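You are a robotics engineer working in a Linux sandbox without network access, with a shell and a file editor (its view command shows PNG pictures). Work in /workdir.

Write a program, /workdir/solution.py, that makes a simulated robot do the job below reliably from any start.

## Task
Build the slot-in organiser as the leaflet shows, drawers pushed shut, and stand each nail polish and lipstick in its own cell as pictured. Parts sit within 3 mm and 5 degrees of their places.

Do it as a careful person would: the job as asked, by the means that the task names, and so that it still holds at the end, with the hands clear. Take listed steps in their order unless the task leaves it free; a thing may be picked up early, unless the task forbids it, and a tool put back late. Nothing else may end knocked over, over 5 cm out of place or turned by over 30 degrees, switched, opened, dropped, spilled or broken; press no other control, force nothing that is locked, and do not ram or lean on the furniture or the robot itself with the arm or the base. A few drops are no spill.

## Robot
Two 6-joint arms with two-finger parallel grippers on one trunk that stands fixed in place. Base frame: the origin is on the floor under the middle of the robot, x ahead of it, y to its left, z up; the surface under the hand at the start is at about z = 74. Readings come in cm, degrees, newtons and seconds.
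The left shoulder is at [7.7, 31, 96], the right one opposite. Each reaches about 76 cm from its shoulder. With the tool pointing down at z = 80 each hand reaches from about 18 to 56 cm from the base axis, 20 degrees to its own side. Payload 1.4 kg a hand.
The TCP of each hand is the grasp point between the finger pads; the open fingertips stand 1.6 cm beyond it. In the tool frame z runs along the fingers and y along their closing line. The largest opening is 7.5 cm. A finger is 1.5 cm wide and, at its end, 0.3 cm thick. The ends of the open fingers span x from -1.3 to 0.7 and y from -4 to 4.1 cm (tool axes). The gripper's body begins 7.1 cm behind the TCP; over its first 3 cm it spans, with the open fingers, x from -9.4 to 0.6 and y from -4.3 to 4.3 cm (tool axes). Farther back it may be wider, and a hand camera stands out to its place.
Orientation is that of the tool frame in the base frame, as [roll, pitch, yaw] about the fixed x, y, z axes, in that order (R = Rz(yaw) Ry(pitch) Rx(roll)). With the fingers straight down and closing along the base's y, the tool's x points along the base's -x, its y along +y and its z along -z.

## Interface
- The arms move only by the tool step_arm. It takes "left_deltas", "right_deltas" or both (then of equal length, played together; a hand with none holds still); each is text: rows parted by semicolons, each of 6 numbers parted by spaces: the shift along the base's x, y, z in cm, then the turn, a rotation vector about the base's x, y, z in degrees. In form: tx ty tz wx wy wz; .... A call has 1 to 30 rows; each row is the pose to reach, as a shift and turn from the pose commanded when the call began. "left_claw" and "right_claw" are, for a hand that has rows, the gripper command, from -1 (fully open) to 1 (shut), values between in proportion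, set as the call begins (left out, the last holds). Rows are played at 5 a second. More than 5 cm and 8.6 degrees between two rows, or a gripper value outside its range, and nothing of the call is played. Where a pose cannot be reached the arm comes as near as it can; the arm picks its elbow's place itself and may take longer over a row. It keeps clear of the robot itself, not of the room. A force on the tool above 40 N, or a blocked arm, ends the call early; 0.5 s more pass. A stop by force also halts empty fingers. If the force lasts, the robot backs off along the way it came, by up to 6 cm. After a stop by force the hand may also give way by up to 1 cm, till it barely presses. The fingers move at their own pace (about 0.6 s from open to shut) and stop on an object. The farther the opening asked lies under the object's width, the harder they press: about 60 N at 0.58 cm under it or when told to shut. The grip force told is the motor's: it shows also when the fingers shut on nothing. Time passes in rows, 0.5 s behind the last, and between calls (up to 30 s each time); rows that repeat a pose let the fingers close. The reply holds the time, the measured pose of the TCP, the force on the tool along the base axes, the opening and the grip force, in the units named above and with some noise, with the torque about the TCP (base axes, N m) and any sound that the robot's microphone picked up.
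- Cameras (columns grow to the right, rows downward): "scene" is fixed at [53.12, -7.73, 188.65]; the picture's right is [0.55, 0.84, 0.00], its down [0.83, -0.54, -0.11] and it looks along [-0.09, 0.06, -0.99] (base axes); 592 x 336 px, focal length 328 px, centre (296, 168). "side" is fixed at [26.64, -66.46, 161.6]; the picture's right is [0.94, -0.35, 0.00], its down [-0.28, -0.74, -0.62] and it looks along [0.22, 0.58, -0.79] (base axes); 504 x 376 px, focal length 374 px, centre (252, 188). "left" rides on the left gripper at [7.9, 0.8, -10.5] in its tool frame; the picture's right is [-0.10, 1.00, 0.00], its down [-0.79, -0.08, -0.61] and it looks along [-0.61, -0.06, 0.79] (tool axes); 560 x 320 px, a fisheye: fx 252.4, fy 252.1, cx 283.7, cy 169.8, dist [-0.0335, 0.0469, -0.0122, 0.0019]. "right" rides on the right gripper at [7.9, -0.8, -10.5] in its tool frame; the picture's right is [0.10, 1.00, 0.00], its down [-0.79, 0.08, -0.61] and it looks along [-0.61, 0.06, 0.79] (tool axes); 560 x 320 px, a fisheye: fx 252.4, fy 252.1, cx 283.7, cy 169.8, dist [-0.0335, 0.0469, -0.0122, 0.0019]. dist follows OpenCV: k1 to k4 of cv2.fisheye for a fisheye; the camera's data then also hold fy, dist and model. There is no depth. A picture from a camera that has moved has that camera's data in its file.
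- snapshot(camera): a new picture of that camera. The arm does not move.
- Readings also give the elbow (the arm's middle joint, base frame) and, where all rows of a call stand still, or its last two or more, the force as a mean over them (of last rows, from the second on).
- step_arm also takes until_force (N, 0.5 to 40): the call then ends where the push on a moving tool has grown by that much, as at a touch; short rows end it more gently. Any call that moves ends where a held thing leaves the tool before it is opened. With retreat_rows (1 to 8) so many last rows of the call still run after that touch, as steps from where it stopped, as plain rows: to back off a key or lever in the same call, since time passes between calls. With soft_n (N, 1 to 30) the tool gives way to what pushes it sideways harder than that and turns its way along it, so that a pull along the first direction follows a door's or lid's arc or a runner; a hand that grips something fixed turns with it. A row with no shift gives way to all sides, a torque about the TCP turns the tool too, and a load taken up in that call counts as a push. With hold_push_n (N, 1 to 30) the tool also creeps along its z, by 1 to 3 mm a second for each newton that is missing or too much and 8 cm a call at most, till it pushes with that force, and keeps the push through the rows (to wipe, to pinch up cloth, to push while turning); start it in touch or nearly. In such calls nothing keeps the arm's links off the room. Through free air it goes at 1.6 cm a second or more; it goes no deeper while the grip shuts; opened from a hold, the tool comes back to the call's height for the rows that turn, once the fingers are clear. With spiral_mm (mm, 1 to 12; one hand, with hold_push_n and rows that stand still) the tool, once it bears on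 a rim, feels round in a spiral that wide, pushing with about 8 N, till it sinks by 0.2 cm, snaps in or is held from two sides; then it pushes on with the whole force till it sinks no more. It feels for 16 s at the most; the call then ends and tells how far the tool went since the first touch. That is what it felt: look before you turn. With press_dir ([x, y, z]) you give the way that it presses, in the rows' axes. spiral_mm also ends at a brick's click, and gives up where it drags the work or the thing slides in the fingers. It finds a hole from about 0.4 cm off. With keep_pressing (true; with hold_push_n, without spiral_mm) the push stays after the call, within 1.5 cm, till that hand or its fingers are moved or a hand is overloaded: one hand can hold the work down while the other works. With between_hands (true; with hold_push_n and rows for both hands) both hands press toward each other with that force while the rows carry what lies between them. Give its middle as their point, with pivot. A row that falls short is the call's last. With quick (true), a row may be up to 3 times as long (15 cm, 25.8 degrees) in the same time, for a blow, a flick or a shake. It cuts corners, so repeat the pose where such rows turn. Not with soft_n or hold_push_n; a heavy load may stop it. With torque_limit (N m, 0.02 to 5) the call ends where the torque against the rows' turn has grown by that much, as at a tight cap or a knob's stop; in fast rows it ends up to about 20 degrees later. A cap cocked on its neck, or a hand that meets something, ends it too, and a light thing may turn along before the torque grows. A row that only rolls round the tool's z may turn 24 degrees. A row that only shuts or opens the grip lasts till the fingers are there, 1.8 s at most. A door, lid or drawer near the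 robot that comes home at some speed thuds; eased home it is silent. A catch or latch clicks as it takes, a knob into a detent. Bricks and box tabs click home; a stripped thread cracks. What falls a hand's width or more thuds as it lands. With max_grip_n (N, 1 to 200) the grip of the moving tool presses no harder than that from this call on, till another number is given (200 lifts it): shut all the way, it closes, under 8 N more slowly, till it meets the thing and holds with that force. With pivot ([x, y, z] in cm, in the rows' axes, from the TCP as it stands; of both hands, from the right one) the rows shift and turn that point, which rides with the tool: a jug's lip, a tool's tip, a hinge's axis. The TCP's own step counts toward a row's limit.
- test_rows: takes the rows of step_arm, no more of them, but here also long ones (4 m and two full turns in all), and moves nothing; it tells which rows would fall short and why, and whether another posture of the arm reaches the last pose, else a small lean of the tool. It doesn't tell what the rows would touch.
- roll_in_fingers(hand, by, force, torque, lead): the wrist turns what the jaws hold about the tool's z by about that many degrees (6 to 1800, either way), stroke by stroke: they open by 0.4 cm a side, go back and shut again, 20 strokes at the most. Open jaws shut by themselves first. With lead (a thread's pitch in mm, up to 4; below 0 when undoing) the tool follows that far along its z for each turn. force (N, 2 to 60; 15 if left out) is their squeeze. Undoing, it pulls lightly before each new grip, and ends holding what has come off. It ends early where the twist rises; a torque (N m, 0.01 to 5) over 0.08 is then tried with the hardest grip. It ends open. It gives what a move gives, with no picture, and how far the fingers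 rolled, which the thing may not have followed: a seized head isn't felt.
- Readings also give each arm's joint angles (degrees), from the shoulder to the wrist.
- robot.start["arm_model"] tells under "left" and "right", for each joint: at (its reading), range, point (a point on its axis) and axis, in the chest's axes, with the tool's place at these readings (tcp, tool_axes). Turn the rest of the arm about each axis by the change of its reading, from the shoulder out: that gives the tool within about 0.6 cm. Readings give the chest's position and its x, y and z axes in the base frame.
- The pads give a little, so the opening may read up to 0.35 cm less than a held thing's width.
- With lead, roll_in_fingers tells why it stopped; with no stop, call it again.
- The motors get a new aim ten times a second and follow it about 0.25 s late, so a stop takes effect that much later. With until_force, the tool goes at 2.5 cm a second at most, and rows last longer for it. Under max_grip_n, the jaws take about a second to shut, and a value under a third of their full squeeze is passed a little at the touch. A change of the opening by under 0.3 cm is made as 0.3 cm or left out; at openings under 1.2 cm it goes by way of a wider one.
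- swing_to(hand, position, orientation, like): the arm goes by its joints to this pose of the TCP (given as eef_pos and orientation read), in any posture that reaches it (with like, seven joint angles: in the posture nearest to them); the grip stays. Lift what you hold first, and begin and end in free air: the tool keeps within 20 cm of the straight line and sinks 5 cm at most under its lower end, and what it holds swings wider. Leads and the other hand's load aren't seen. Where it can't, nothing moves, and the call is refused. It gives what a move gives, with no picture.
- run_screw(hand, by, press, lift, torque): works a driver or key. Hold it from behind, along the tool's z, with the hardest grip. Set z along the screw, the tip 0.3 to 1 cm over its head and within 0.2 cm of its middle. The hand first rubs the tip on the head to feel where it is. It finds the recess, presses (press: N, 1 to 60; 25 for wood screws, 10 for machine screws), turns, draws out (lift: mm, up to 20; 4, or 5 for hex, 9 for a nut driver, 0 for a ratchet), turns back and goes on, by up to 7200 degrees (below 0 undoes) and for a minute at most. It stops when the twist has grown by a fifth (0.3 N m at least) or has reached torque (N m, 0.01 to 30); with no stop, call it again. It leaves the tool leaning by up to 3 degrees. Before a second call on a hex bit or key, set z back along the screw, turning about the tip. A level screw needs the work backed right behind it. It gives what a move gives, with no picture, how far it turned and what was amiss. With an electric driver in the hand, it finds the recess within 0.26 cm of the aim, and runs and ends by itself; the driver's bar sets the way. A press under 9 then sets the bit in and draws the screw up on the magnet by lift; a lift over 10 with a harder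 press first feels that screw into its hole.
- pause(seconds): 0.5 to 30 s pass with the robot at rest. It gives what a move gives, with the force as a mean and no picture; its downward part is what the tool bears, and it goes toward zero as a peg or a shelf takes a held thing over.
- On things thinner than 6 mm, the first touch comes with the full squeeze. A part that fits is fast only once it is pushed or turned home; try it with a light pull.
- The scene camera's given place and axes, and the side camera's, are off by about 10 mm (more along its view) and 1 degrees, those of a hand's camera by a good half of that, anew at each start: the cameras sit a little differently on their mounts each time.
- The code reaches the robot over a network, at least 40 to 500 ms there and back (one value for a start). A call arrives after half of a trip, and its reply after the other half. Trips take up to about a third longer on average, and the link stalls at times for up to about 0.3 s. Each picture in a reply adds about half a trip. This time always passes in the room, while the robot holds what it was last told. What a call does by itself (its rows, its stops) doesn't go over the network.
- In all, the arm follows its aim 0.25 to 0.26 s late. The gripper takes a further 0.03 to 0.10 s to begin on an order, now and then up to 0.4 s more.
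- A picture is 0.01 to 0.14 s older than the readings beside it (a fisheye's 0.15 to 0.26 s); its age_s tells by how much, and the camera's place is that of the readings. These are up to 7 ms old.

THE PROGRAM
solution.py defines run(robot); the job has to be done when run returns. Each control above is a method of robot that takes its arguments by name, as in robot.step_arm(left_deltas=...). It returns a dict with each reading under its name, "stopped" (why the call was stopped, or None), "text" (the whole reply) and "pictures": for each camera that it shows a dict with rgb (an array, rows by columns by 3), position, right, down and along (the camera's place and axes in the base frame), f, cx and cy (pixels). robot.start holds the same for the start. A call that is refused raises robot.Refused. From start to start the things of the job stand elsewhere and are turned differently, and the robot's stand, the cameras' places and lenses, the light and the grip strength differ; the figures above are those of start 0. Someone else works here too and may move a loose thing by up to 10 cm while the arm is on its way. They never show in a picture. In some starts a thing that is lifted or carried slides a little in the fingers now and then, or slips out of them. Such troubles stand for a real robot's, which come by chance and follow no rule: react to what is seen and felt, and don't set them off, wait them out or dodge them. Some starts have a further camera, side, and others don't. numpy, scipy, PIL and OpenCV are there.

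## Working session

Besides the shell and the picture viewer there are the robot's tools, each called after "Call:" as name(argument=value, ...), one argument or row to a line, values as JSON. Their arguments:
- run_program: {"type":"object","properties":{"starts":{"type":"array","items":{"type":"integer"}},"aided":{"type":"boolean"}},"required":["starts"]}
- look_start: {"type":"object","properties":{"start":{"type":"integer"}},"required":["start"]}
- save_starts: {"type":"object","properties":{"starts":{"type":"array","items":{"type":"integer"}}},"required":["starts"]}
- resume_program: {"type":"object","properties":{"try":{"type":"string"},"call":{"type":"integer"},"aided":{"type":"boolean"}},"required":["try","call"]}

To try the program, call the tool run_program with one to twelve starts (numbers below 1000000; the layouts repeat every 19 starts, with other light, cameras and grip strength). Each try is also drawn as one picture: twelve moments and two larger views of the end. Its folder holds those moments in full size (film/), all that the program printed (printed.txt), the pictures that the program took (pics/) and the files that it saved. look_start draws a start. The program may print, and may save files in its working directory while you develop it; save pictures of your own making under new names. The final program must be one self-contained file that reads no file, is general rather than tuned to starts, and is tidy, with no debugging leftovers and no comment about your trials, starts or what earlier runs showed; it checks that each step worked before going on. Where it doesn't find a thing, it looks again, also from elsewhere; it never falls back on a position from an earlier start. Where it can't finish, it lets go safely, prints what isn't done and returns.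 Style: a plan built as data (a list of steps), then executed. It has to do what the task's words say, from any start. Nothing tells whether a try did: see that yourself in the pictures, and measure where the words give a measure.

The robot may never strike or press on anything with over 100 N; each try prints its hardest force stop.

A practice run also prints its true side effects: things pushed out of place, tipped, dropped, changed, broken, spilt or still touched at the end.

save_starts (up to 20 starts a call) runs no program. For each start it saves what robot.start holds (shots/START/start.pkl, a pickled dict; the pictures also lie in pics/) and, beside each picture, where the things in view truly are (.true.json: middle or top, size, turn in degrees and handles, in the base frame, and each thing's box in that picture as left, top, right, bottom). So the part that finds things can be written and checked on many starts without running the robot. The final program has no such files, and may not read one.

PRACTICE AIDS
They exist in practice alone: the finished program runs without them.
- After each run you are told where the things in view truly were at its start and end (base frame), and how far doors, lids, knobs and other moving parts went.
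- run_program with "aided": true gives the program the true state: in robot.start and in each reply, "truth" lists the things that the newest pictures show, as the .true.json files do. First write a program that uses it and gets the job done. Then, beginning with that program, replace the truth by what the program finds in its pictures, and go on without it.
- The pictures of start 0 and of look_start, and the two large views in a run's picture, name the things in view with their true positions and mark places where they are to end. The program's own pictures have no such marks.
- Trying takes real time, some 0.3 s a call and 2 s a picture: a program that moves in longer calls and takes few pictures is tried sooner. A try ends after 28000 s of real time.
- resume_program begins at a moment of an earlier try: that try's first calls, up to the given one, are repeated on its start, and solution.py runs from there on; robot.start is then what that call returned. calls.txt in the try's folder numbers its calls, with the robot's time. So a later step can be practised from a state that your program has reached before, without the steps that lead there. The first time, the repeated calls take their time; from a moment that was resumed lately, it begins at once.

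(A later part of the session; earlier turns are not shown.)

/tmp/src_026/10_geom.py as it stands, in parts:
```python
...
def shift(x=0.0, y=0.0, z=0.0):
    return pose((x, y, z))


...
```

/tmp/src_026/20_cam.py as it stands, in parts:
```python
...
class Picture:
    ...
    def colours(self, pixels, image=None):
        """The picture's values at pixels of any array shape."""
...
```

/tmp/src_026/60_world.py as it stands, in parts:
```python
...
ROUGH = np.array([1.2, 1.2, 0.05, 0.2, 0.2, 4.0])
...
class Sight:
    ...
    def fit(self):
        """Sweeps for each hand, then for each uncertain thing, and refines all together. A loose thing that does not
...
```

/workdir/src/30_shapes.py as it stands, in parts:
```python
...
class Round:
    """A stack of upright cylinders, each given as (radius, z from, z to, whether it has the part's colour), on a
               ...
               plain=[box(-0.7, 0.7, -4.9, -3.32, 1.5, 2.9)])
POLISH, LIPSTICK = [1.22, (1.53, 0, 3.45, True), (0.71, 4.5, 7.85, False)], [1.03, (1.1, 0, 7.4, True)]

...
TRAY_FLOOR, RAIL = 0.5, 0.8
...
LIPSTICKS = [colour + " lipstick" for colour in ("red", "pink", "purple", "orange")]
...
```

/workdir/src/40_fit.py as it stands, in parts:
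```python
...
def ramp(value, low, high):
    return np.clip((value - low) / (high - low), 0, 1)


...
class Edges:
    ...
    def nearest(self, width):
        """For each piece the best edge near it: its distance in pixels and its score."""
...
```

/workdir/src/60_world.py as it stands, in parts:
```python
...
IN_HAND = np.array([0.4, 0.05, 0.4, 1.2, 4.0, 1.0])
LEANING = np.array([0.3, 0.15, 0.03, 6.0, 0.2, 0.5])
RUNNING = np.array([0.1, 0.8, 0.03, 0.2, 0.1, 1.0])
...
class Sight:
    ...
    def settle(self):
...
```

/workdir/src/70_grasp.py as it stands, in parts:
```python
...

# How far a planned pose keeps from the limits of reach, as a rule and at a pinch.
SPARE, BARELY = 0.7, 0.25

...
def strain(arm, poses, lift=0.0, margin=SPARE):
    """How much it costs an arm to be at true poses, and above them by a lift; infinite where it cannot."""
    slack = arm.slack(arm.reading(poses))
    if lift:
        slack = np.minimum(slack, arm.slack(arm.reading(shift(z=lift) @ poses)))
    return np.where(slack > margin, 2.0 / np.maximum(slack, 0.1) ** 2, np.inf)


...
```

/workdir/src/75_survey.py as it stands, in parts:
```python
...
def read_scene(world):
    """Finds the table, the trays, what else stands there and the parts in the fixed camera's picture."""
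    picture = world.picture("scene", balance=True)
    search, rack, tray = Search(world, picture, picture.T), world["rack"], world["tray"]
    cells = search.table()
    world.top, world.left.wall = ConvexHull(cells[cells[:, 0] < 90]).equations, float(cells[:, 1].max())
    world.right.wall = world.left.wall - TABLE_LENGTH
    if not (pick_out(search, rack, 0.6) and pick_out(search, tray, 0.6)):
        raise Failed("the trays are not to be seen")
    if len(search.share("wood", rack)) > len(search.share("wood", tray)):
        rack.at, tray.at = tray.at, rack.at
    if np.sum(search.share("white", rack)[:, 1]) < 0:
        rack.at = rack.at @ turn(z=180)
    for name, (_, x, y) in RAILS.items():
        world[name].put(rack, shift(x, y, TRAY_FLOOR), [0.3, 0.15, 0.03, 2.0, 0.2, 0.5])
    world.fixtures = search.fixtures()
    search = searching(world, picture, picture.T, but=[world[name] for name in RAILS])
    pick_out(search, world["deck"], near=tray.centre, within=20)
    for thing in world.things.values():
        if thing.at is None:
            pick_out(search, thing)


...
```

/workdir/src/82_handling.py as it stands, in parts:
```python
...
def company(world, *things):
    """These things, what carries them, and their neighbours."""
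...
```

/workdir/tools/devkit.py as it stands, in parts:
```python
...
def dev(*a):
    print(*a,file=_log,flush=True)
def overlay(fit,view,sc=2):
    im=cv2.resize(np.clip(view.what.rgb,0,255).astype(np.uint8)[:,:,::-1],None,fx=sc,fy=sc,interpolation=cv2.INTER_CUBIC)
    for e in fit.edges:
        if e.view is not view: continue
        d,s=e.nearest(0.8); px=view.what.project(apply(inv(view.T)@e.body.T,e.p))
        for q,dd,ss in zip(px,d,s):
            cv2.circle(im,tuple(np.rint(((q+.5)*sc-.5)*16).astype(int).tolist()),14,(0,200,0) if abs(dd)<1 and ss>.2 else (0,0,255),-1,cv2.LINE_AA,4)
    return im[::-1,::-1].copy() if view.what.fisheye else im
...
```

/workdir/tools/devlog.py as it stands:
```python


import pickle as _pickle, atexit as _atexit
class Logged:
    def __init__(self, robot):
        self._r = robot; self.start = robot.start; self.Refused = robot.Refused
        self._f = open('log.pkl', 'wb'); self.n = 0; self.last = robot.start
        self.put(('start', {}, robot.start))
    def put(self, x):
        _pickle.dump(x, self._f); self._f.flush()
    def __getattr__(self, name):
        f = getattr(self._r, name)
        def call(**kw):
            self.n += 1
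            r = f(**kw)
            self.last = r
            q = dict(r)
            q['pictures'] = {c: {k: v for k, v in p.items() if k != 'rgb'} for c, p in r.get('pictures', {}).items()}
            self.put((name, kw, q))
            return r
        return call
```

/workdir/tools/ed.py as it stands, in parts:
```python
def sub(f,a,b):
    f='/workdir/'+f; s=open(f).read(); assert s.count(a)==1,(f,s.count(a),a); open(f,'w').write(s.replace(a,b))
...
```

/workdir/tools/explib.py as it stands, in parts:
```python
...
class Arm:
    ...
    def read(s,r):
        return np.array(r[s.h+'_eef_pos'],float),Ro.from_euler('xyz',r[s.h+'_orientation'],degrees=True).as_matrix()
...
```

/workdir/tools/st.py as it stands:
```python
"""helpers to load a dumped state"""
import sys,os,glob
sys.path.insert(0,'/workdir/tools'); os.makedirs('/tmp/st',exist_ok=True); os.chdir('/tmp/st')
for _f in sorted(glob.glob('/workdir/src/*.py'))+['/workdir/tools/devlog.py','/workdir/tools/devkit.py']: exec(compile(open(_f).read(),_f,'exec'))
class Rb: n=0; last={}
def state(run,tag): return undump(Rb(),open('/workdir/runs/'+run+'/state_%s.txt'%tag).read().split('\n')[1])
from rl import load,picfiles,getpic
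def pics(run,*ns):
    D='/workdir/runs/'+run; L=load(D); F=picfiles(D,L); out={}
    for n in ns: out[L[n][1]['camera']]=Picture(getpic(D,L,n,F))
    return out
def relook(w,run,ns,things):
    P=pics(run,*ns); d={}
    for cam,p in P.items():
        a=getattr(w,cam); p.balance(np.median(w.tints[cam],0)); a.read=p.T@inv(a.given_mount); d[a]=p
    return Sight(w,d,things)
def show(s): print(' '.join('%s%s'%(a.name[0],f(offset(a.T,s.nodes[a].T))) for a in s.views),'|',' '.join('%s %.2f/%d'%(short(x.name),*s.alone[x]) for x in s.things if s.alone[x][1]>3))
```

```bash
cd /workdir; python3 tools/mont.py v/m.png 0.8 2 0 runs/026_start14/L0066.jpg runs/026_start14/L0085.jpg runs/026_start14/L0102.jpg runs/026_start14/L0074.jpg; cat src/20_cam.py src/40_fit.py
```

```text
# ----------------------------------------------------------------------------------------------
# Pictures
# ----------------------------------------------------------------------------------------------


class Picture:
    """One picture with its lens and the camera's place as the robot gives it."""

    def __init__(self, data):
        axes = np.column_stack([data["right"], data["down"], data["along"]])
        self.T = pose(data["position"], Rotation.from_matrix(axes).as_matrix())
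        self.f = np.array([data["f"], data.get("fy", data["f"])], float)
        self.centre = np.array([data["cx"], data["cy"]], float) - 0.5
        self.fisheye = data.get("model") == "fisheye"
        self.dist = np.array(data["dist"], float) if data.get("dist") is not None else None
        self.rgb = np.asarray(data["rgb"])[:, :, :3].astype(np.float32)
        self.size = np.array(self.rgb.shape[1::-1])

    def balance(self, tint):
        """Takes out a colour cast, and keeps glare white."""
        self.rgb = np.minimum(self.rgb / tint, 250 / tint.max())

    def _bent(self, angle):
        a, k = angle * angle, self.dist
        return angle * (1 + a * (k[0] + a * (k[1] + a * (k[2] + a * k[3]))))

    def project(self, P):
        """Pixels of points given in the camera's axes."""
        if self.fisheye:
            r = np.hypot(P[..., 0], P[..., 1]) + 1e-9
            scale = self._bent(np.minimum(np.arctan2(r, P[..., 2]), 1.6)) / r
        else:
            scale = 1 / np.maximum(P[..., 2], 1e-3)
        return P[..., :2] * scale[..., None] * self.f + self.centre

    def rays(self, pixels):
        """Unit directions of pixels, in the camera's axes."""
        m = (np.asarray(pixels, float) - self.centre) / self.f
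        if not self.fisheye:
            return unit(np.concatenate([m, np.ones(m.shape[:-1] + (1,))], -1))
        r = np.linalg.norm(m, axis=-1, keepdims=True) + 1e-9
        angles = np.linspace(0, 1.6, 400)
        angle = np.interp(r, self._bent(angles), angles)
        return np.concatenate([m / r * np.sin(angle), np.cos(angle)], -1)

    def inside(self, pixels, border=3):
        ok = ((pixels > border) & (pixels < self.size - 1 - border)).all(-1)
        if self.fisheye:
            ok &= np.linalg.norm(pixels - self.centre, axis=-1) < 0.485 * self.size[0] - border
        return ok

    def colours(self, pixels, image=None):
        """The picture's values at pixels of any array shape."""
        image = self.rgb if image is None else image
        spots = np.asarray(pixels, np.float32).reshape(-1, 2)
        count = len(spots)
        spots = np.pad(spots, ((0, 1024 - count % 1024), (0, 0))).reshape(-1, 1024, 2)
        values = cv2.remap(image, spots, None, cv2.INTER_LINEAR, borderMode=cv2.BORDER_REPLICATE)
        return values.reshape((-1,) + image.shape[2:])[:count].reshape(np.shape(pixels)[:-1] + image.shape[2:])


# ----------------------------------------------------------------------------------------------
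# Fitting shapes to the edges in pictures
# ----------------------------------------------------------------------------------------------


# Hue, its leeway and the least saturation of each paint.
PAINTS = {"red": (359, 7, 0.52), "orange": (21, 7, 0.56), "yellow": (51, 9, 0.5), "green": (106, 18, 0.33),
          "teal": (177, 14, 0.36), "blue": (226, 8, 0.4), "purple": (285, 18, 0.27), "pink": (343, 7, 0.3)}


def ramp(value, low, high):
    return np.clip((value - low) / (high - low), 0, 1)


def likeness(material, rgb, faint=False):
    """How much each colour looks like the material, from 0 to 1; it may be allowed to look faint, as it does in
    glare and in shade."""
    r, g, b = rgb[..., 0], rgb[..., 1], rgb[..., 2]
    top, low = rgb.max(-1) + 1, rgb.min(-1) + 1
    if material == "wood":
        return ramp((r - b) / top, 0.17, 0.3) * ramp((g - b) / (np.abs(r - b) + 1), 0.25, 0.38) * ramp(r + 40 * faint, 40, 70)
    if material == "white":
        return ramp(low / top + 0.08 * faint, 0.66, 0.8) * ramp(top + 40 * faint, 65, 105) * ramp(r / (g + 1), 0.93, 0.97)
    if material == "rose":
        return ramp((r - g) / top, 0.06, 0.14) * ramp((g - b) / (np.abs(r - b) + 1), 0.45, 0.3) * ramp(r, 60, 90)
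    if material == "table":
        green = ramp((g - r) / top, 0.02, 0.05) * ramp(np.abs(g - b) / top, 0.09, 0.05)
        return green * ramp(low / top, 0.7, 0.8) * ramp(top, 65, 85) * ramp(top, 225, 200)
    if material == "dark":
        return ramp(top, 125, 85) * ramp(top - low, 45, 25)
    hue, leeway, saturation = PAINTS[material]
    off = np.abs(wrap(np.degrees(np.arctan2(math.sqrt(3) * (g - b), 2 * r - g - b)) - hue))
    if faint:
        return ramp(1 - low / top, 0.1, 0.2) * ramp(off, 3 * leeway, 2 * leeway)
    return ramp(1 - low / top, saturation - 0.14, saturation) * ramp(off, 1.8 * leeway, leeway) * ramp(top, 25, 45)


# The colour mix that is higher on a part than beside it.
CONTRAST = {"wood": (1, 0.15, -1), "rose": (1, -0.6, 0), "dark": (-0.4, -0.4, -0.4)}


class Node:
    """A pose that a fit may change."""

    def __init__(self, T):
        self.T = np.array(T, float)


class Body:
    """A shape or a picture that rides on a node."""

    def __init__(self, what, node, at=None, shaded=False):
        self.what, self.node, self.at, self.shaded = what, node, np.eye(4) if at is None else at, shaded

    @property
    def T(self):
        return self.node.T @ self.at


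class Edges:
    """The visible edge pieces of one body in one view, and how well the picture fits beside each."""

    FINE = 0.5

    def __init__(self, view, body, screens):
        self.view, self.body = view, body
        picture, to_camera = view.what, inv(view.T) @ body.T
        p, t, out, inward, kind = body.what.outline(inv(to_camera)[:3, 3])
        P = apply(to_camera, p)
        pixels = picture.project(P)
        keep = picture.inside(pixels, 5) & (P[:, 2] > 1)
        world = apply(body.T, p + 0.02 * out)
        for screen in screens:
            if keep.any():
                back = inv(screen.T)
                keep[keep] = ~screen.what.hides(apply(back, view.T[:3, 3]), apply(back, world[keep]))
        p, t, inward, kind, P, pixels = (a[keep] for a in (p, t, inward, kind, P, pixels))
        slope = np.stack([(picture.project(P + d) - pixels) / 1e-3 for d in 1e-3 * np.eye(3)], -1)
        run = np.einsum("nij,nj->ni", slope, t @ to_camera[:3, :3].T)
        normal = unit(run[:, ::-1] * (1, -1))
        normal *= np.where(np.einsum("ni,nij,nj->n", normal, slope, inward @ to_camera[:3, :3].T) > 0, -1, 1)[:, None]
        weight = np.minimum(1, np.linalg.norm(run, axis=1) / 16) * self._clear(p, t, pixels, normal)
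        keep = np.diff(np.floor(np.cumsum(np.minimum(1, 2 * weight))), prepend=0) > 0
        self.p, self.kind, self.pixels, self.normal = p[keep], kind[keep, None], pixels[keep], normal[keep]
        self.weight = np.maximum(weight[keep], 0.5)
        self.slope = np.einsum("ni,nij->nj", self.normal, slope[keep])

    @staticmethod
    def _clear(p, t, pixels, normal):
        """Low for pieces that another edge runs close beside."""
        clear = np.ones(len(p))
        if len(p) > 1:
            i, j = cKDTree(pixels).query_pairs(5.0, output_type="ndarray").T
            gap = np.abs(((pixels[j] - pixels[i]) * normal[i]).sum(1))
            other = np.linalg.norm(np.cross(p[j] - p[i], t[i]), axis=1) > 0.15
            beside = other & (np.abs((normal[i] * normal[j]).sum(1)) > 0.9)
            for k in (i, j):
                np.minimum.at(clear, k[beside], 0.15 + 0.85 * ramp(gap[beside], 2.0, 3.5))
        return clear

    def search(self, radius):
        """Scores every place along each piece's normal."""
        picture, material = self.view.what, self.body.what.material
        self.places = np.arange(-radius - 3, radius + 3.01, self.FINE)
        line = self.pixels[:, None] + self.places[:, None] * self.normal[:, None]
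        side = 1.3 * self.normal[:, None, ::-1] * (1, -1)
        colours = sum(picture.colours(line + k * side) for k in (-1, 0, 1)) / 3
        change = ndimage.gaussian_filter1d(colours, 0.6 / self.FINE, axis=1, order=1, mode="nearest") / self.FINE
        self.strength = np.linalg.norm(change, axis=-1) / math.sqrt(3)
        own = likeness(material, colours, faint=self.body.shaded)
        if material in PAINTS:
            own = np.maximum(own, 0.5 * likeness(material, colours, faint=True))
            own = np.where(self.kind == CAP, likeness("dark", colours), own)
        glossy = (self.kind == CAP) | (self.kind == BRIGHT) & (material == "rose")
        if glossy.any():
            own = np.maximum(own, glossy * likeness("white", colours))
        beyond = np.roll(own, -round(2.5 / self.FINE), axis=1) * (material == "dark")
        own = np.roll(own, round(2 / self.FINE), axis=1) * (1 - beyond)
        outer = 0.2 - (change @ CONTRAST[material]) / (self.strength + 1) if material in CONTRAST else 1
        falls = np.where(self.kind == BRIGHT, -change.mean(-1) / (self.strength + 1), outer)
        if self.body.shaded:
            falls = np.where((self.kind == BRIGHT) & (material == "wood"), falls, outer)
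        gate = (0.1 + 0.9 * own) * (0.05 + 0.95 * ramp(falls, 0.0, 0.3)) * picture.inside(line)
        crest = self.strength / (ndimage.maximum_filter1d(self.strength, round(3 / self.FINE) + 1, axis=1) + 1e-6)
        self.score = gate * crest**4 * self.strength**2 / (self.strength**2 + (8 if self.body.shaded else 20))

    def nearest(self, width):
        """For each piece the best edge near it: its distance in pixels and its score."""
        s = self.strength
        peak = (s[:, 1:-1] >= s[:, :-2]) & (s[:, 1:-1] > s[:, 2:])
        nearness = 1 / (1 + (self.places[1:-1] / width) ** 2)
        k = np.argmax(peak * self.score[:, 1:-1] * nearness, axis=1) + 1
        rows = np.arange(len(k))
        a, b, c = s[rows, k - 1], s[rows, k], s[rows, k + 1]
        between = np.clip(0.5 * (a - c) / np.minimum(a - 2 * b + c, -1e-6), -1, 1)
        return self.places[k] + between * self.FINE, self.score[rows, k] * peak[rows, k - 1]

    def jacobian(self, slots):
        """How far each piece moves along its normal for steps of the free nodes."""
        J = np.zeros((len(self.p), 6 * len(slots)))
        world, pull = apply(self.body.T, self.p), self.slope @ self.view.T[:3, :3].T
        for node, sign in ((self.body.node, 1), (self.view.node, -1)):
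            if node in slots:
                local, along = apply(inv(node.T), world), pull @ node.T[:3, :3]
                J[:, slots[node]] += sign * np.c_[along, np.cross(local, along) * RAD]
        return J


class Fit:
    """Finds the poses of free nodes from the edges of bodies in views and from ties between nodes."""

    def __init__(self):
        self.slots, self.ties, self.sights, self.edges = {}, [], [], []
        self.random = np.random.default_rng(0)

    def tie(self, node, to, at, spread, pivot=None):
        """Frees a node: it lies near `at` on the node `to` (None for the room). The spread is six deviations or
        a covariance, in the node's axes moved by `pivot`."""
        self.slots.setdefault(node, slice(6 * len(self.slots), 6 * len(self.slots) + 6))
        root = np.diag(spread) if np.ndim(spread) == 1 else np.linalg.cholesky(spread)
        self.ties.append((node, to, at, np.linalg.inv(root), np.eye(4) if pivot is None else pivot))

    def see(self, view, bodies, screens=()):
        hiding = [b for b in list(bodies) + list(screens) if hasattr(b.what, "hides")]
        self.sights += [(view, body, hiding) for body in bodies]

    def _prior(self):
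        A, r = np.zeros((6 * len(self.ties), 6 * len(self.slots))), np.zeros(6 * len(self.ties))
        for index, (node, to, at, stiffness, pivot) in enumerate(self.ties):
            rows, home = slice(6 * index, 6 * index + 6), (at if to is None else to.T @ at) @ pivot
            r[rows] = -stiffness @ offset(home, node.T @ pivot)
            A[rows, self.slots[node]] = stiffness @ adjoint(inv(pivot))
            if to in self.slots:
                A[rows, self.slots[to]] -= stiffness @ adjoint(inv(home) @ to.T)
        return A.T @ A, A.T @ r

    def _move(self, x):
        for node, slot in self.slots.items():
            node.T = node.T @ step(x[slot])

    def _look(self, radius):
        self.edges = [e for e in (Edges(*sight) for sight in self.sights) if len(e.p)]
        for e in self.edges:
            e.search(radius)
        return bool(self.edges)

    def sweep(self, radius=24, tries=1200):
        """Tries many poses within the ties and moves to the one that lays most pieces on edges."""
        if not self._look(radius):
            return self
        H, g = self._prior()
        J = np.vstack([e.jacobian(self.slots) for e in self.edges])
        score = np.vstack([e.score * e.weight[:, None] for e in self.edges])
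        some = np.linspace(0, len(J) - 1, min(len(J), 220)).astype(int)
        J, score = J[some], score[some] * 100 / len(some)
        root, home = np.linalg.cholesky(np.linalg.inv(H)), np.linalg.solve(H, g)
        reach, axes = np.linalg.svd(J @ root, full_matrices=False)[1:]
        root = root @ axes[reach > 0.3 * math.sqrt(len(J))].T
        if not root.shape[1]:
            return self
        moves, rest = J @ root / Edges.FINE, J @ home / Edges.FINE + (score.shape[1] - 1) / 2
        rows = np.arange(len(J))
        crowd = self.random.normal(size=(2 * tries, root.shape[1]))
        crowd[0] = np.linalg.lstsq(J @ root, -J @ home, rcond=None)[0]
        shape = np.linalg.cholesky(np.linalg.inv(moves.T @ moves * Edges.FINE**2 / len(J) + np.eye(root.shape[1]) * 4))
        for blur in (4.0, 3.0, 2.2, 1.6, 1.2, 0.9, 0.7):
            bell = np.exp(-0.5 * (np.arange(-24, 25) * Edges.FINE / blur) ** 2)
            wide = ndimage.grey_dilation(np.log(score + 1e-3), structure=np.log(bell + 1e-9)[None], mode="nearest")
            wide = np.exp(wide)
            wide[:, [0, -1]] = 0
            at = np.clip(np.rint(crowd @ moves.T + rest).astype(int), 0, wide.shape[1] - 1)
            merit = wide[rows, at].sum(1) - 0.4 * (crowd**2).sum(1)
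            best = crowd[np.argsort(-merit)[:tries // 30]]
            jitter = self.random.normal(size=(tries, root.shape[1])) @ shape.T
            crowd = np.vstack([best, np.repeat(best, 30, 0) + jitter * blur * self.random.uniform(0.1, 0.7, (tries, 1))])
        self._move(home + root @ best[0])
        return self

    def refine(self, widths=(2.0, 1.2, 0.8, 0.6)):
        """Draws the pieces onto the edges next to them."""
        for width in widths:
            H, g = self._prior()
            self.covariance = np.linalg.inv(H)
            if not self._look(max(3, round(2.5 * width))):
                break
            J = np.vstack([e.jacobian(self.slots) for e in self.edges])
            d, score = np.hstack([e.nearest(width) for e in self.edges])
            weight, x = score * np.concatenate([e.weight for e in self.edges]), np.zeros(len(g))
            for _ in range(6):
                w = weight / (1 + ((d - J @ x) / width) ** 2) ** 2
                self.covariance = np.linalg.inv(H + J.T @ (J * w[:, None]))
                x = self.covariance @ (g + J.T @ (w * d))
            self._move(x)
        return self

    def support(self, body=None, view=None):
        """The share of a body's visible pieces that lie on an edge, and their number."""
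        hits = count = 0.0
        for e in self.edges:
            if body in (None, e.body) and view in (None, e.view):
                d, score = e.nearest(0.8)
                hits += (e.weight * ramp(score, 0.1, 0.4) * ramp(np.abs(d), 1.4, 0.7)).sum()
                count += e.weight.sum()
        return hits / max(count, 1e-6), count

    def doubt(self, node):
        """The covariance that is left in a node's pose, in its own axes."""
        return self.covariance[self.slots[node], self.slots[node]]
```

View /workdir/v/m.png

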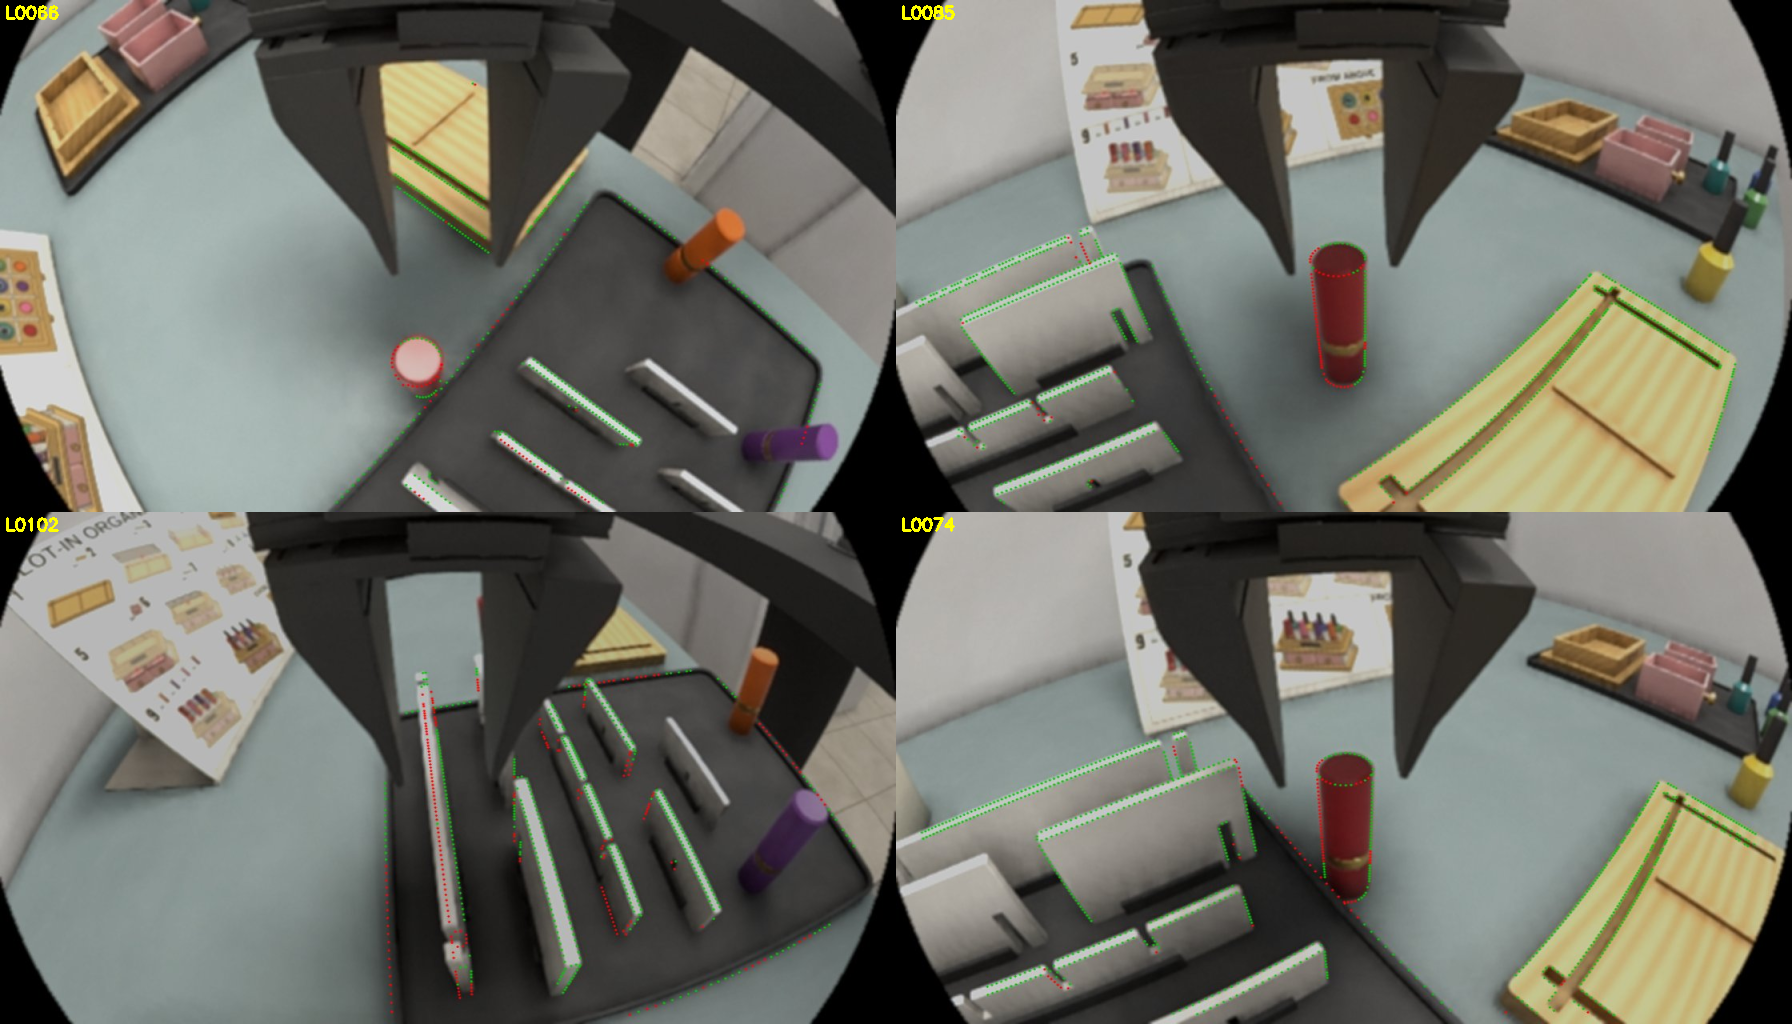

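```bash
cd /workdir; cat > /tmp/t2.py <<'EOF'
exec(open('/workdir/tools/st.py').read())
import re
res={}
for run in ['026_start15','026_start18','026_start2','026_start4','026_start9']:
    txt=open('/workdir/runs/%s/dev.txt'%run).read()
    for k,name in zip(range(21,25),LIPSTICKS):
        sec=txt.split('## %d fit_in'%k)[1].split('== ')[0]
        ns=[int(x) for x in re.findall(r'\n  L(\d+) ',sec)]
        n=ns[1]; row=[]
        for r in (1.0,1.03,1.06,1.1):
            w=state(run,str(k)); x=w[name]; x.shape=Round(name.split()[0],r-0.07,(r,0,7.4,True)); x.spread=ROUGH/2
            s=relook(w,run,[n],company(w,x)).fit().settle(); row.append(s.alone[x][0])
        print(run,name,n,np.round(row,2),int(s.alone[x][1])); res[run,name]=row
print(np.mean(list(res.values()),0))
EOF
python3 /tmp/t2.py
```

```text
026_start15 red lipstick 692 [0.58 0.62 0.73 0.8 ] 79
026_start15 pink lipstick 719 [0.67 0.71 0.66 0.9 ] 65
026_start15 purple lipstick 747 [0.9  0.92 0.91 0.94] 32
026_start15 orange lipstick 785 [0.89 0.9  0.91 0.94] 60
026_start18 red lipstick 552 [0.73 0.88 0.88 0.9 ] 61
026_start18 pink lipstick 577 [0.65 0.74 0.64 0.97] 48
026_start18 purple lipstick 604 [0.55 0.59 0.84 0.84] 51
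026_start18 orange lipstick 635 [0.71 0.79 0.88 0.88] 72
026_start2 red lipstick 560 [0.66 0.88 0.88 0.83] 64
026_start2 pink lipstick 587 [0.53 0.57 0.69 0.97] 56
026_start2 purple lipstick 618 [0.64 0.6  0.8  0.86] 46
026_start2 orange lipstick 643 [0.68 0.86 0.91 0.87] 70
026_start4 red lipstick 590 [0.53 0.54 0.74 0.94] 59
026_start4 pink lipstick 618 [0.52 0.55 0.74 1.  ] 58
026_start4 purple lipstick 651 [0.67 0.62 0.67 0.96] 44
026_start4 orange lipstick 681 [0.63 0.83 0.85 0.86] 85
026_start9 red lipstick 561 [0.57 0.61 0.61 0.84] 59
026_start9 pink lipstick 587 [0.56 0.6  0.67 0.96] 65
026_start9 purple lipstick 619 [0.51 0.53 0.61 0.69] 61
026_start9 orange lipstick 644 [0.65 0.61 0.88 0.99] 54
[0.64 0.7  0.77 0.9 ]
```

```bash
cd /workdir; cat > /tmp/t3.py <<'EOF'
exec(open('/workdir/tools/st.py').read())
run='026_start14'
for r in (1.03,1.06,1.1,1.13,1.16):
    w=state(run,'f3_1'); x=w['red lipstick']; x.shape=Round('red',r-0.07,(r,0,7.4,True)); x.spread=ROUGH/2
    s=relook(w,run,[85],company(w,x)).fit().settle(); print(r,s.alone[x])
    if r==1.1:
        im=overlay(s.last,s.views[w.left],6); cv2.imwrite('/workdir/v/m.png',im[850:1500,1450:1900])
        e=[e for e in s.last.edges if e.body is s.bodies[x]][0]; d,sc=e.nearest(0.8)
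        for i in range(0,len(d),8): print(e.pixels[i],e.normal[i],'%.2f %.2f'%(d[i],sc[i]),s.views[w.left].what.colours(e.pixels[i]-2*e.normal[i]))
EOF
python3 /tmp/t3.py
```

```text
1.03 (np.float64(0.8032125021586849), np.float64(74.97160339738807))
1.06 (np.float64(0.7693845682713165), np.float64(75.77253213803097))
1.1 (np.float64(0.4750634561164315), np.float64(74.93437083199191))
[293.23  89.88] [ 0.99 -0.12] -2.24 0.70 [68.59 44.59 44.77]
[294.66 102.33] [ 0.99 -0.11] -0.99 0.05 [75.09 58.41 47.95]
[296.24 116.44] [ 0.99 -0.11] -1.92 0.84 [91.45 51.48 51.19]
[297.98 132.46] [ 0.99 -0.11] -1.42 0.93 [93.37 54.81 54.15]
[266.44  91.25] [-1.   -0.01] 0.08 0.84 [83.61 40.73 40.57]
[266.31 103.79] [-1.   -0.01] 0.82 0.08 [112.08  88.21  60.42]
[266.19 117.99] [-1.   -0.01] -0.17 0.93 [114.75  53.18  51.52]
[266.1  134.09] [-1. -0.] -0.14 0.95 [115.9   52.41  49.81]
[284.71 167.56] [0.08 1.  ] -0.04 0.98 [80.83 36.6  36.17]
[300.43 157.64] [0.99 0.14] -1.54 0.97 [110.05  74.13  72.22]
[287.67  80.01] [ 0.54 -0.84] -1.39 0.86 [57.74 34.71 34.59]
[279.11  77.9 ] [-0.06 -1.  ] -1.50 0.87 [62.55 35.99 35.28]
[270.86  80.95] [-0.63 -0.77] -0.59 0.91 [63.07 32.28 31.94]
[267.03 161.26] [-0.86  0.51] -0.19 0.98 [81.76 39.15 37.71]
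1.13 (np.float64(0.4295530791448606), np.float64(75.46357813376113))
1.16 (np.float64(0.4100972872111966), np.float64(77.89267334881592))
```

View /workdir/v/m.png

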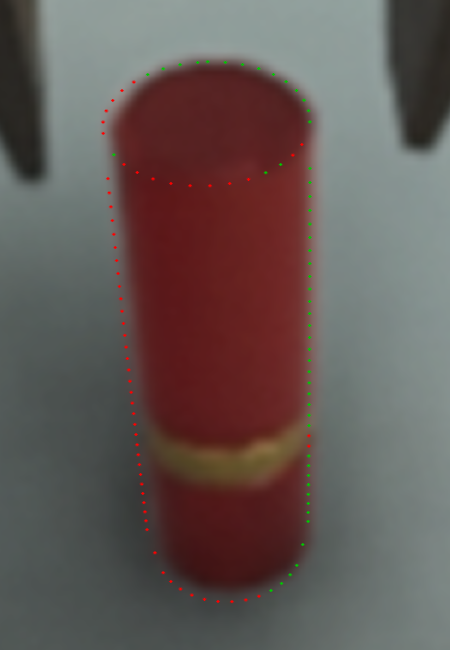

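```bash
cd /workdir; cat > /tmp/e3.py <<'EOF'
exec(open('/workdir/tools/ed.py').read())
sub('src/40_fit.py','''        self.view, self.body = view, body
''','''        self.view, self.body, self.slop = view, body, 0.7 * isinstance(body.what, Round)
''')
sub('src/40_fit.py','''        nearness = 1 / (1 + (self.places[1:-1] / width) ** 2)''','''        nearness = 1 / (1 + (self.places[1:-1] / (width + self.slop)) ** 2)''')
sub('src/40_fit.py','''            for _ in range(6):
                w = weight / (1 + ((d - J @ x) / width) ** 2) ** 2''','''            reach = width + np.concatenate([np.full(len(e.p), e.slop) for e in self.edges])
            for _ in range(6):
                w = weight / (1 + ((d - J @ x) / reach) ** 2) ** 2''')
sub('src/40_fit.py','''ramp(np.abs(d), 1.4, 0.7)).sum()''','''ramp(np.abs(d) - e.slop, 1.4, 0.7)).sum()''')
sub('src/30_shapes.py','''[1.03, (1.1, 0, 7.4, True)]''','''[1.02, (1.09, 0, 7.4, True)]''')
sub('src/60_world.py','''LEANING = np.array([0.3, 0.15, 0.03, 6.0, 0.2, 0.5])''','''RAILED = np.array([0.3, 0.15, 0.03, 3.5, 0.2, 0.5])
LEANING = np.array([0.5, 0.15, 0.03, 7.0, 0.2, 0.5])''')
sub('src/75_survey.py','''shift(x, y, TRAY_FLOOR), [0.3, 0.15, 0.03, 2.0, 0.2, 0.5])''','''shift(x, y, TRAY_FLOOR), RAILED)''')
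sub('src/70_grasp.py','''    return np.where(slack > margin, 2.0 / np.maximum(slack, 0.1) ** 2, np.inf)''','''    return np.where(slack > margin, 2.0 / np.maximum(slack - margin + SPARE, SPARE) ** 2, np.inf)''')
sub('src/70_grasp.py','''# How far a planned pose keeps from the limits of reach, as a rule and at a pinch.
SPARE, BARELY = 0.7, 0.25''','''# How far a planned pose keeps from the limits of reach: if there is a choice, as a rule, and at a pinch.
AMPLE, SPARE, BARELY = 2.2, 0.7, 0.1''')
EOF
python3 /tmp/e3.py; python3 /tmp/t3.py | grep '^1'; python3 /tmp/t2.py | tail -1; tools/log.sh 026_start4 6 | cut -c1-170 | grep -v truth | head -50
```

```text
1.03 (np.float64(0.8296936673457757), np.float64(74.94542278813078))
1.06 (np.float64(0.8405940574852757), np.float64(75.65835371764732))
1.1 (np.float64(0.8298279666102891), np.float64(74.0790739604667))
1.13 (np.float64(0.6265143074351529), np.float64(74.37932996673312))
1.16 (np.float64(0.5060944606173994), np.float64(78.96851387242485))
[0.81 0.88 0.94 0.95]
## 6 fit_in right side 0
  L135 0.3s l[0.20 -0.52 -0.69 1.0 -0.2 -0.4] | rigsid 0.93/33 rac 0.67/44 londiv 0.93/65 
  L138 0.3s l[0.11 0.01 -0.01 -0.0 -0.1 -0.0] | rigsid 0.88/45 rac 0.67/43 londiv 0.84/105 
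  L146 0.5s l[0.60 -0.45 0.77 2.3 -0.1 1.3] r[-0.39 -0.16 -0.63 0.4 0.3 -0.8] | rigsid 0.72/83 bas 0.97/189 bacpan 0.88/139 grip[0.30 0.02 0.31 0.5 -0.9 -0.5]
  L149 0.4s l[0.06 -0.05 0.00 -0.0 -0.2 -0.0] r[0.01 -0.00 -0.04 -0.0 0.0 -0.1] | rigsid 0.74/81 bas 0.95/230 bacpan 0.85/124 grip[0.02 -0.00 -0.01 0.0 0.0 -0.0]
   stroke spot [0.82 -0.26 6.10] want [1.00 -0.30 6.00] rot [-6.0 0.0 0.2] want [-6.0 0.0 0.0]
   stroke spot [0.87 0.06 5.53] want [1.00 0.15 5.80] rot [-6.2 0.1 -0.3] want [-6.0 0.0 0.0]
   stroke spot [0.36 -0.10 4.52] want [1.00 0.00 5.30] rot [-0.2 1.0 -0.7] want [0.0 0.0 0.0]
   stroke spot [0.91 -0.19 3.06] want [0.90 0.00 2.90] rot [-0.4 7.7 -0.4] want [0.0 8.0 0.0]
   stroke spot [0.31 -0.44 3.16] want [-0.35 0.00 2.80] rot [-1.0 6.9 -0.1] want [0.0 8.0 0.0]
   stroke spot [0.61 -0.18 3.23] want [0.00 0.00 2.30] rot [-0.4 -1.6 0.2] want [0.0 0.0 0.0]
FAILED the right side did not slip in
== f6_0 call 157 cpu 41
## 6 fit_in right side 1
  L161 0.5s l[0.01 -0.01 0.02 -0.0 -0.1 -0.1] r[0.01 -0.02 -0.05 -0.2 -0.0 0.0] | rigsid 0.79/84 bas 0.98/205 bacpan 0.89/128 grip[-0.02 -0.00 -0.00 -0.0 0.2 -0.0]
  L164 0.4s l[-0.02 -0.01 -0.03 -0.0 -0.1 0.0] r[-0.01 0.01 -0.00 -0.0 -0.0 0.0] | rigsid 0.76/84 bas 0.97/209 bacpan 0.87/126 grip[-0.02 -0.00 -0.00 -0.0 0.1 -0.0]
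  L167 0.4s l[0.02 -0.01 -0.00 -0.0 0.0 0.0] r[0.02 0.01 -0.00 0.0 0.0 -0.0] | rigsid 0.75/84 bas 0.97/206 bacpan 0.86/125 grip[0.03 0.00 0.00 0.0 0.0 -0.0]
   stroke spot [0.73 -0.07 5.39] want [1.00 -0.30 6.00] rot [-5.5 0.5 -0.1] want [-6.0 0.0 0.0]
   stroke spot [0.82 0.07 5.42] want [1.00 0.15 5.80] rot [-5.8 0.2 -0.3] want [-6.0 0.0 0.0]
   stroke spot [0.42 -0.07 4.54] want [1.00 0.00 5.30] rot [-0.3 1.0 -0.5] want [0.0 0.0 0.0]
   stroke spot [0.87 -0.14 3.07] want [0.90 0.00 2.90] rot [-0.2 7.6 -0.3] want [0.0 8.0 0.0]
   stroke spot [0.30 -0.40 3.14] want [-0.35 0.00 2.80] rot [-0.9 6.9 -0.1] want [0.0 8.0 0.0]
   stroke spot [0.54 -0.12 3.22] want [0.00 0.00 2.30] rot [-0.2 -1.6 0.2] want [0.0 0.0 0.0]
FAILED the right side did not slip in
== f6_1 call 175 cpu 43
## 6 fit_in right side 2
  L180 0.5s l[0.09 0.07 0.18 -0.1 -0.2 -0.4] r[-0.00 -0.02 -0.02 -0.0 -0.0 0.1] | rigsid 0.82/92 bas 0.97/177 bacpan 0.86/130 grip[0.00 0.00 0.07 0.0 -0.6 -0.0]
  L183 0.4s l[0.02 -0.05 -0.03 -0.1 -0.0 -0.0] r[0.02 -0.00 0.01 -0.0 -0.0 0.0] | rigsid 0.79/91 bas 0.97/173 bacpan 0.86/119 grip[-0.00 0.00 -0.00 -0.0 0.1 0.0]
   stroke spot [1.04 0.24 6.20] want [1.00 0.30 6.00] rot [5.8 -0.2 -0.0] want [6.0 0.0 0.0]
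   stroke spot [0.71 -0.27 5.43] want [1.00 -0.15 5.80] rot [5.9 0.7 -0.5] want [6.0 0.0 0.0]
   stroke spot [0.52 -0.05 4.77] want [1.00 0.00 5.30] rot [-0.0 0.9 -0.4] want [0.0 0.0 0.0]
   stroke spot [0.86 -0.06 2.93] want [0.90 0.00 2.90] rot [-0.0 7.9 -0.2] want [0.0 8.0 0.0]
   stroke spot [-0.35 -0.25 2.92] want [-0.35 0.00 2.80] rot [-0.3 8.0 -0.2] want [0.0 8.0 0.0]
   stroke spot [-0.23 -0.03 1.62] want [0.00 0.00 2.30] rot [0.2 0.6 -0.2] want [0.0 0.0 0.0]
   stroke spot [-0.29 -0.10 0.26] want [0.00 0.00 0.70] rot [-0.1 0.5 -0.4] want [0.0 0.0 0.0]
   stroke spot [-0.04 0.09 0.17] want [0.00 0.00 0.00] rot [0.3 -0.0 -0.2] want [0.0 0.0 0.0]
   stroke spot [-0.15 0.06 0.10] want [0.00 0.00 0.00] rot [0.6 0.3 -0.3] want [0.0 0.0 0.0]
  L194 0.4s l[-0.22 -0.04 -0.08 -0.1 -0.2 0.0] r[0.02 -0.05 0.01 0.0 -0.0 0.0] | rigsid 0.82/47 bas 0.80/263 bacpan 0.83/29 grip[0.00 -0.01 -0.04 -0.0 0.3 0.0]
   misfit 0.83 [-0.00 -0.00 0.22 0.6 0.4 0.0]
  L199 0.4s l[0.10 0.03 0.09 0.0 0.2 -0.1] r[-0.02 0.00 0.00 -0.0 -0.0 -0.0] | rigsid 0.80/75 bas 0.88/263 bacpan 0.91/81 
   misfit 0.23 [-0.04 0.02 0.02 -0.0 -0.6 0.2]
== 7 call 199 cpu 45
```

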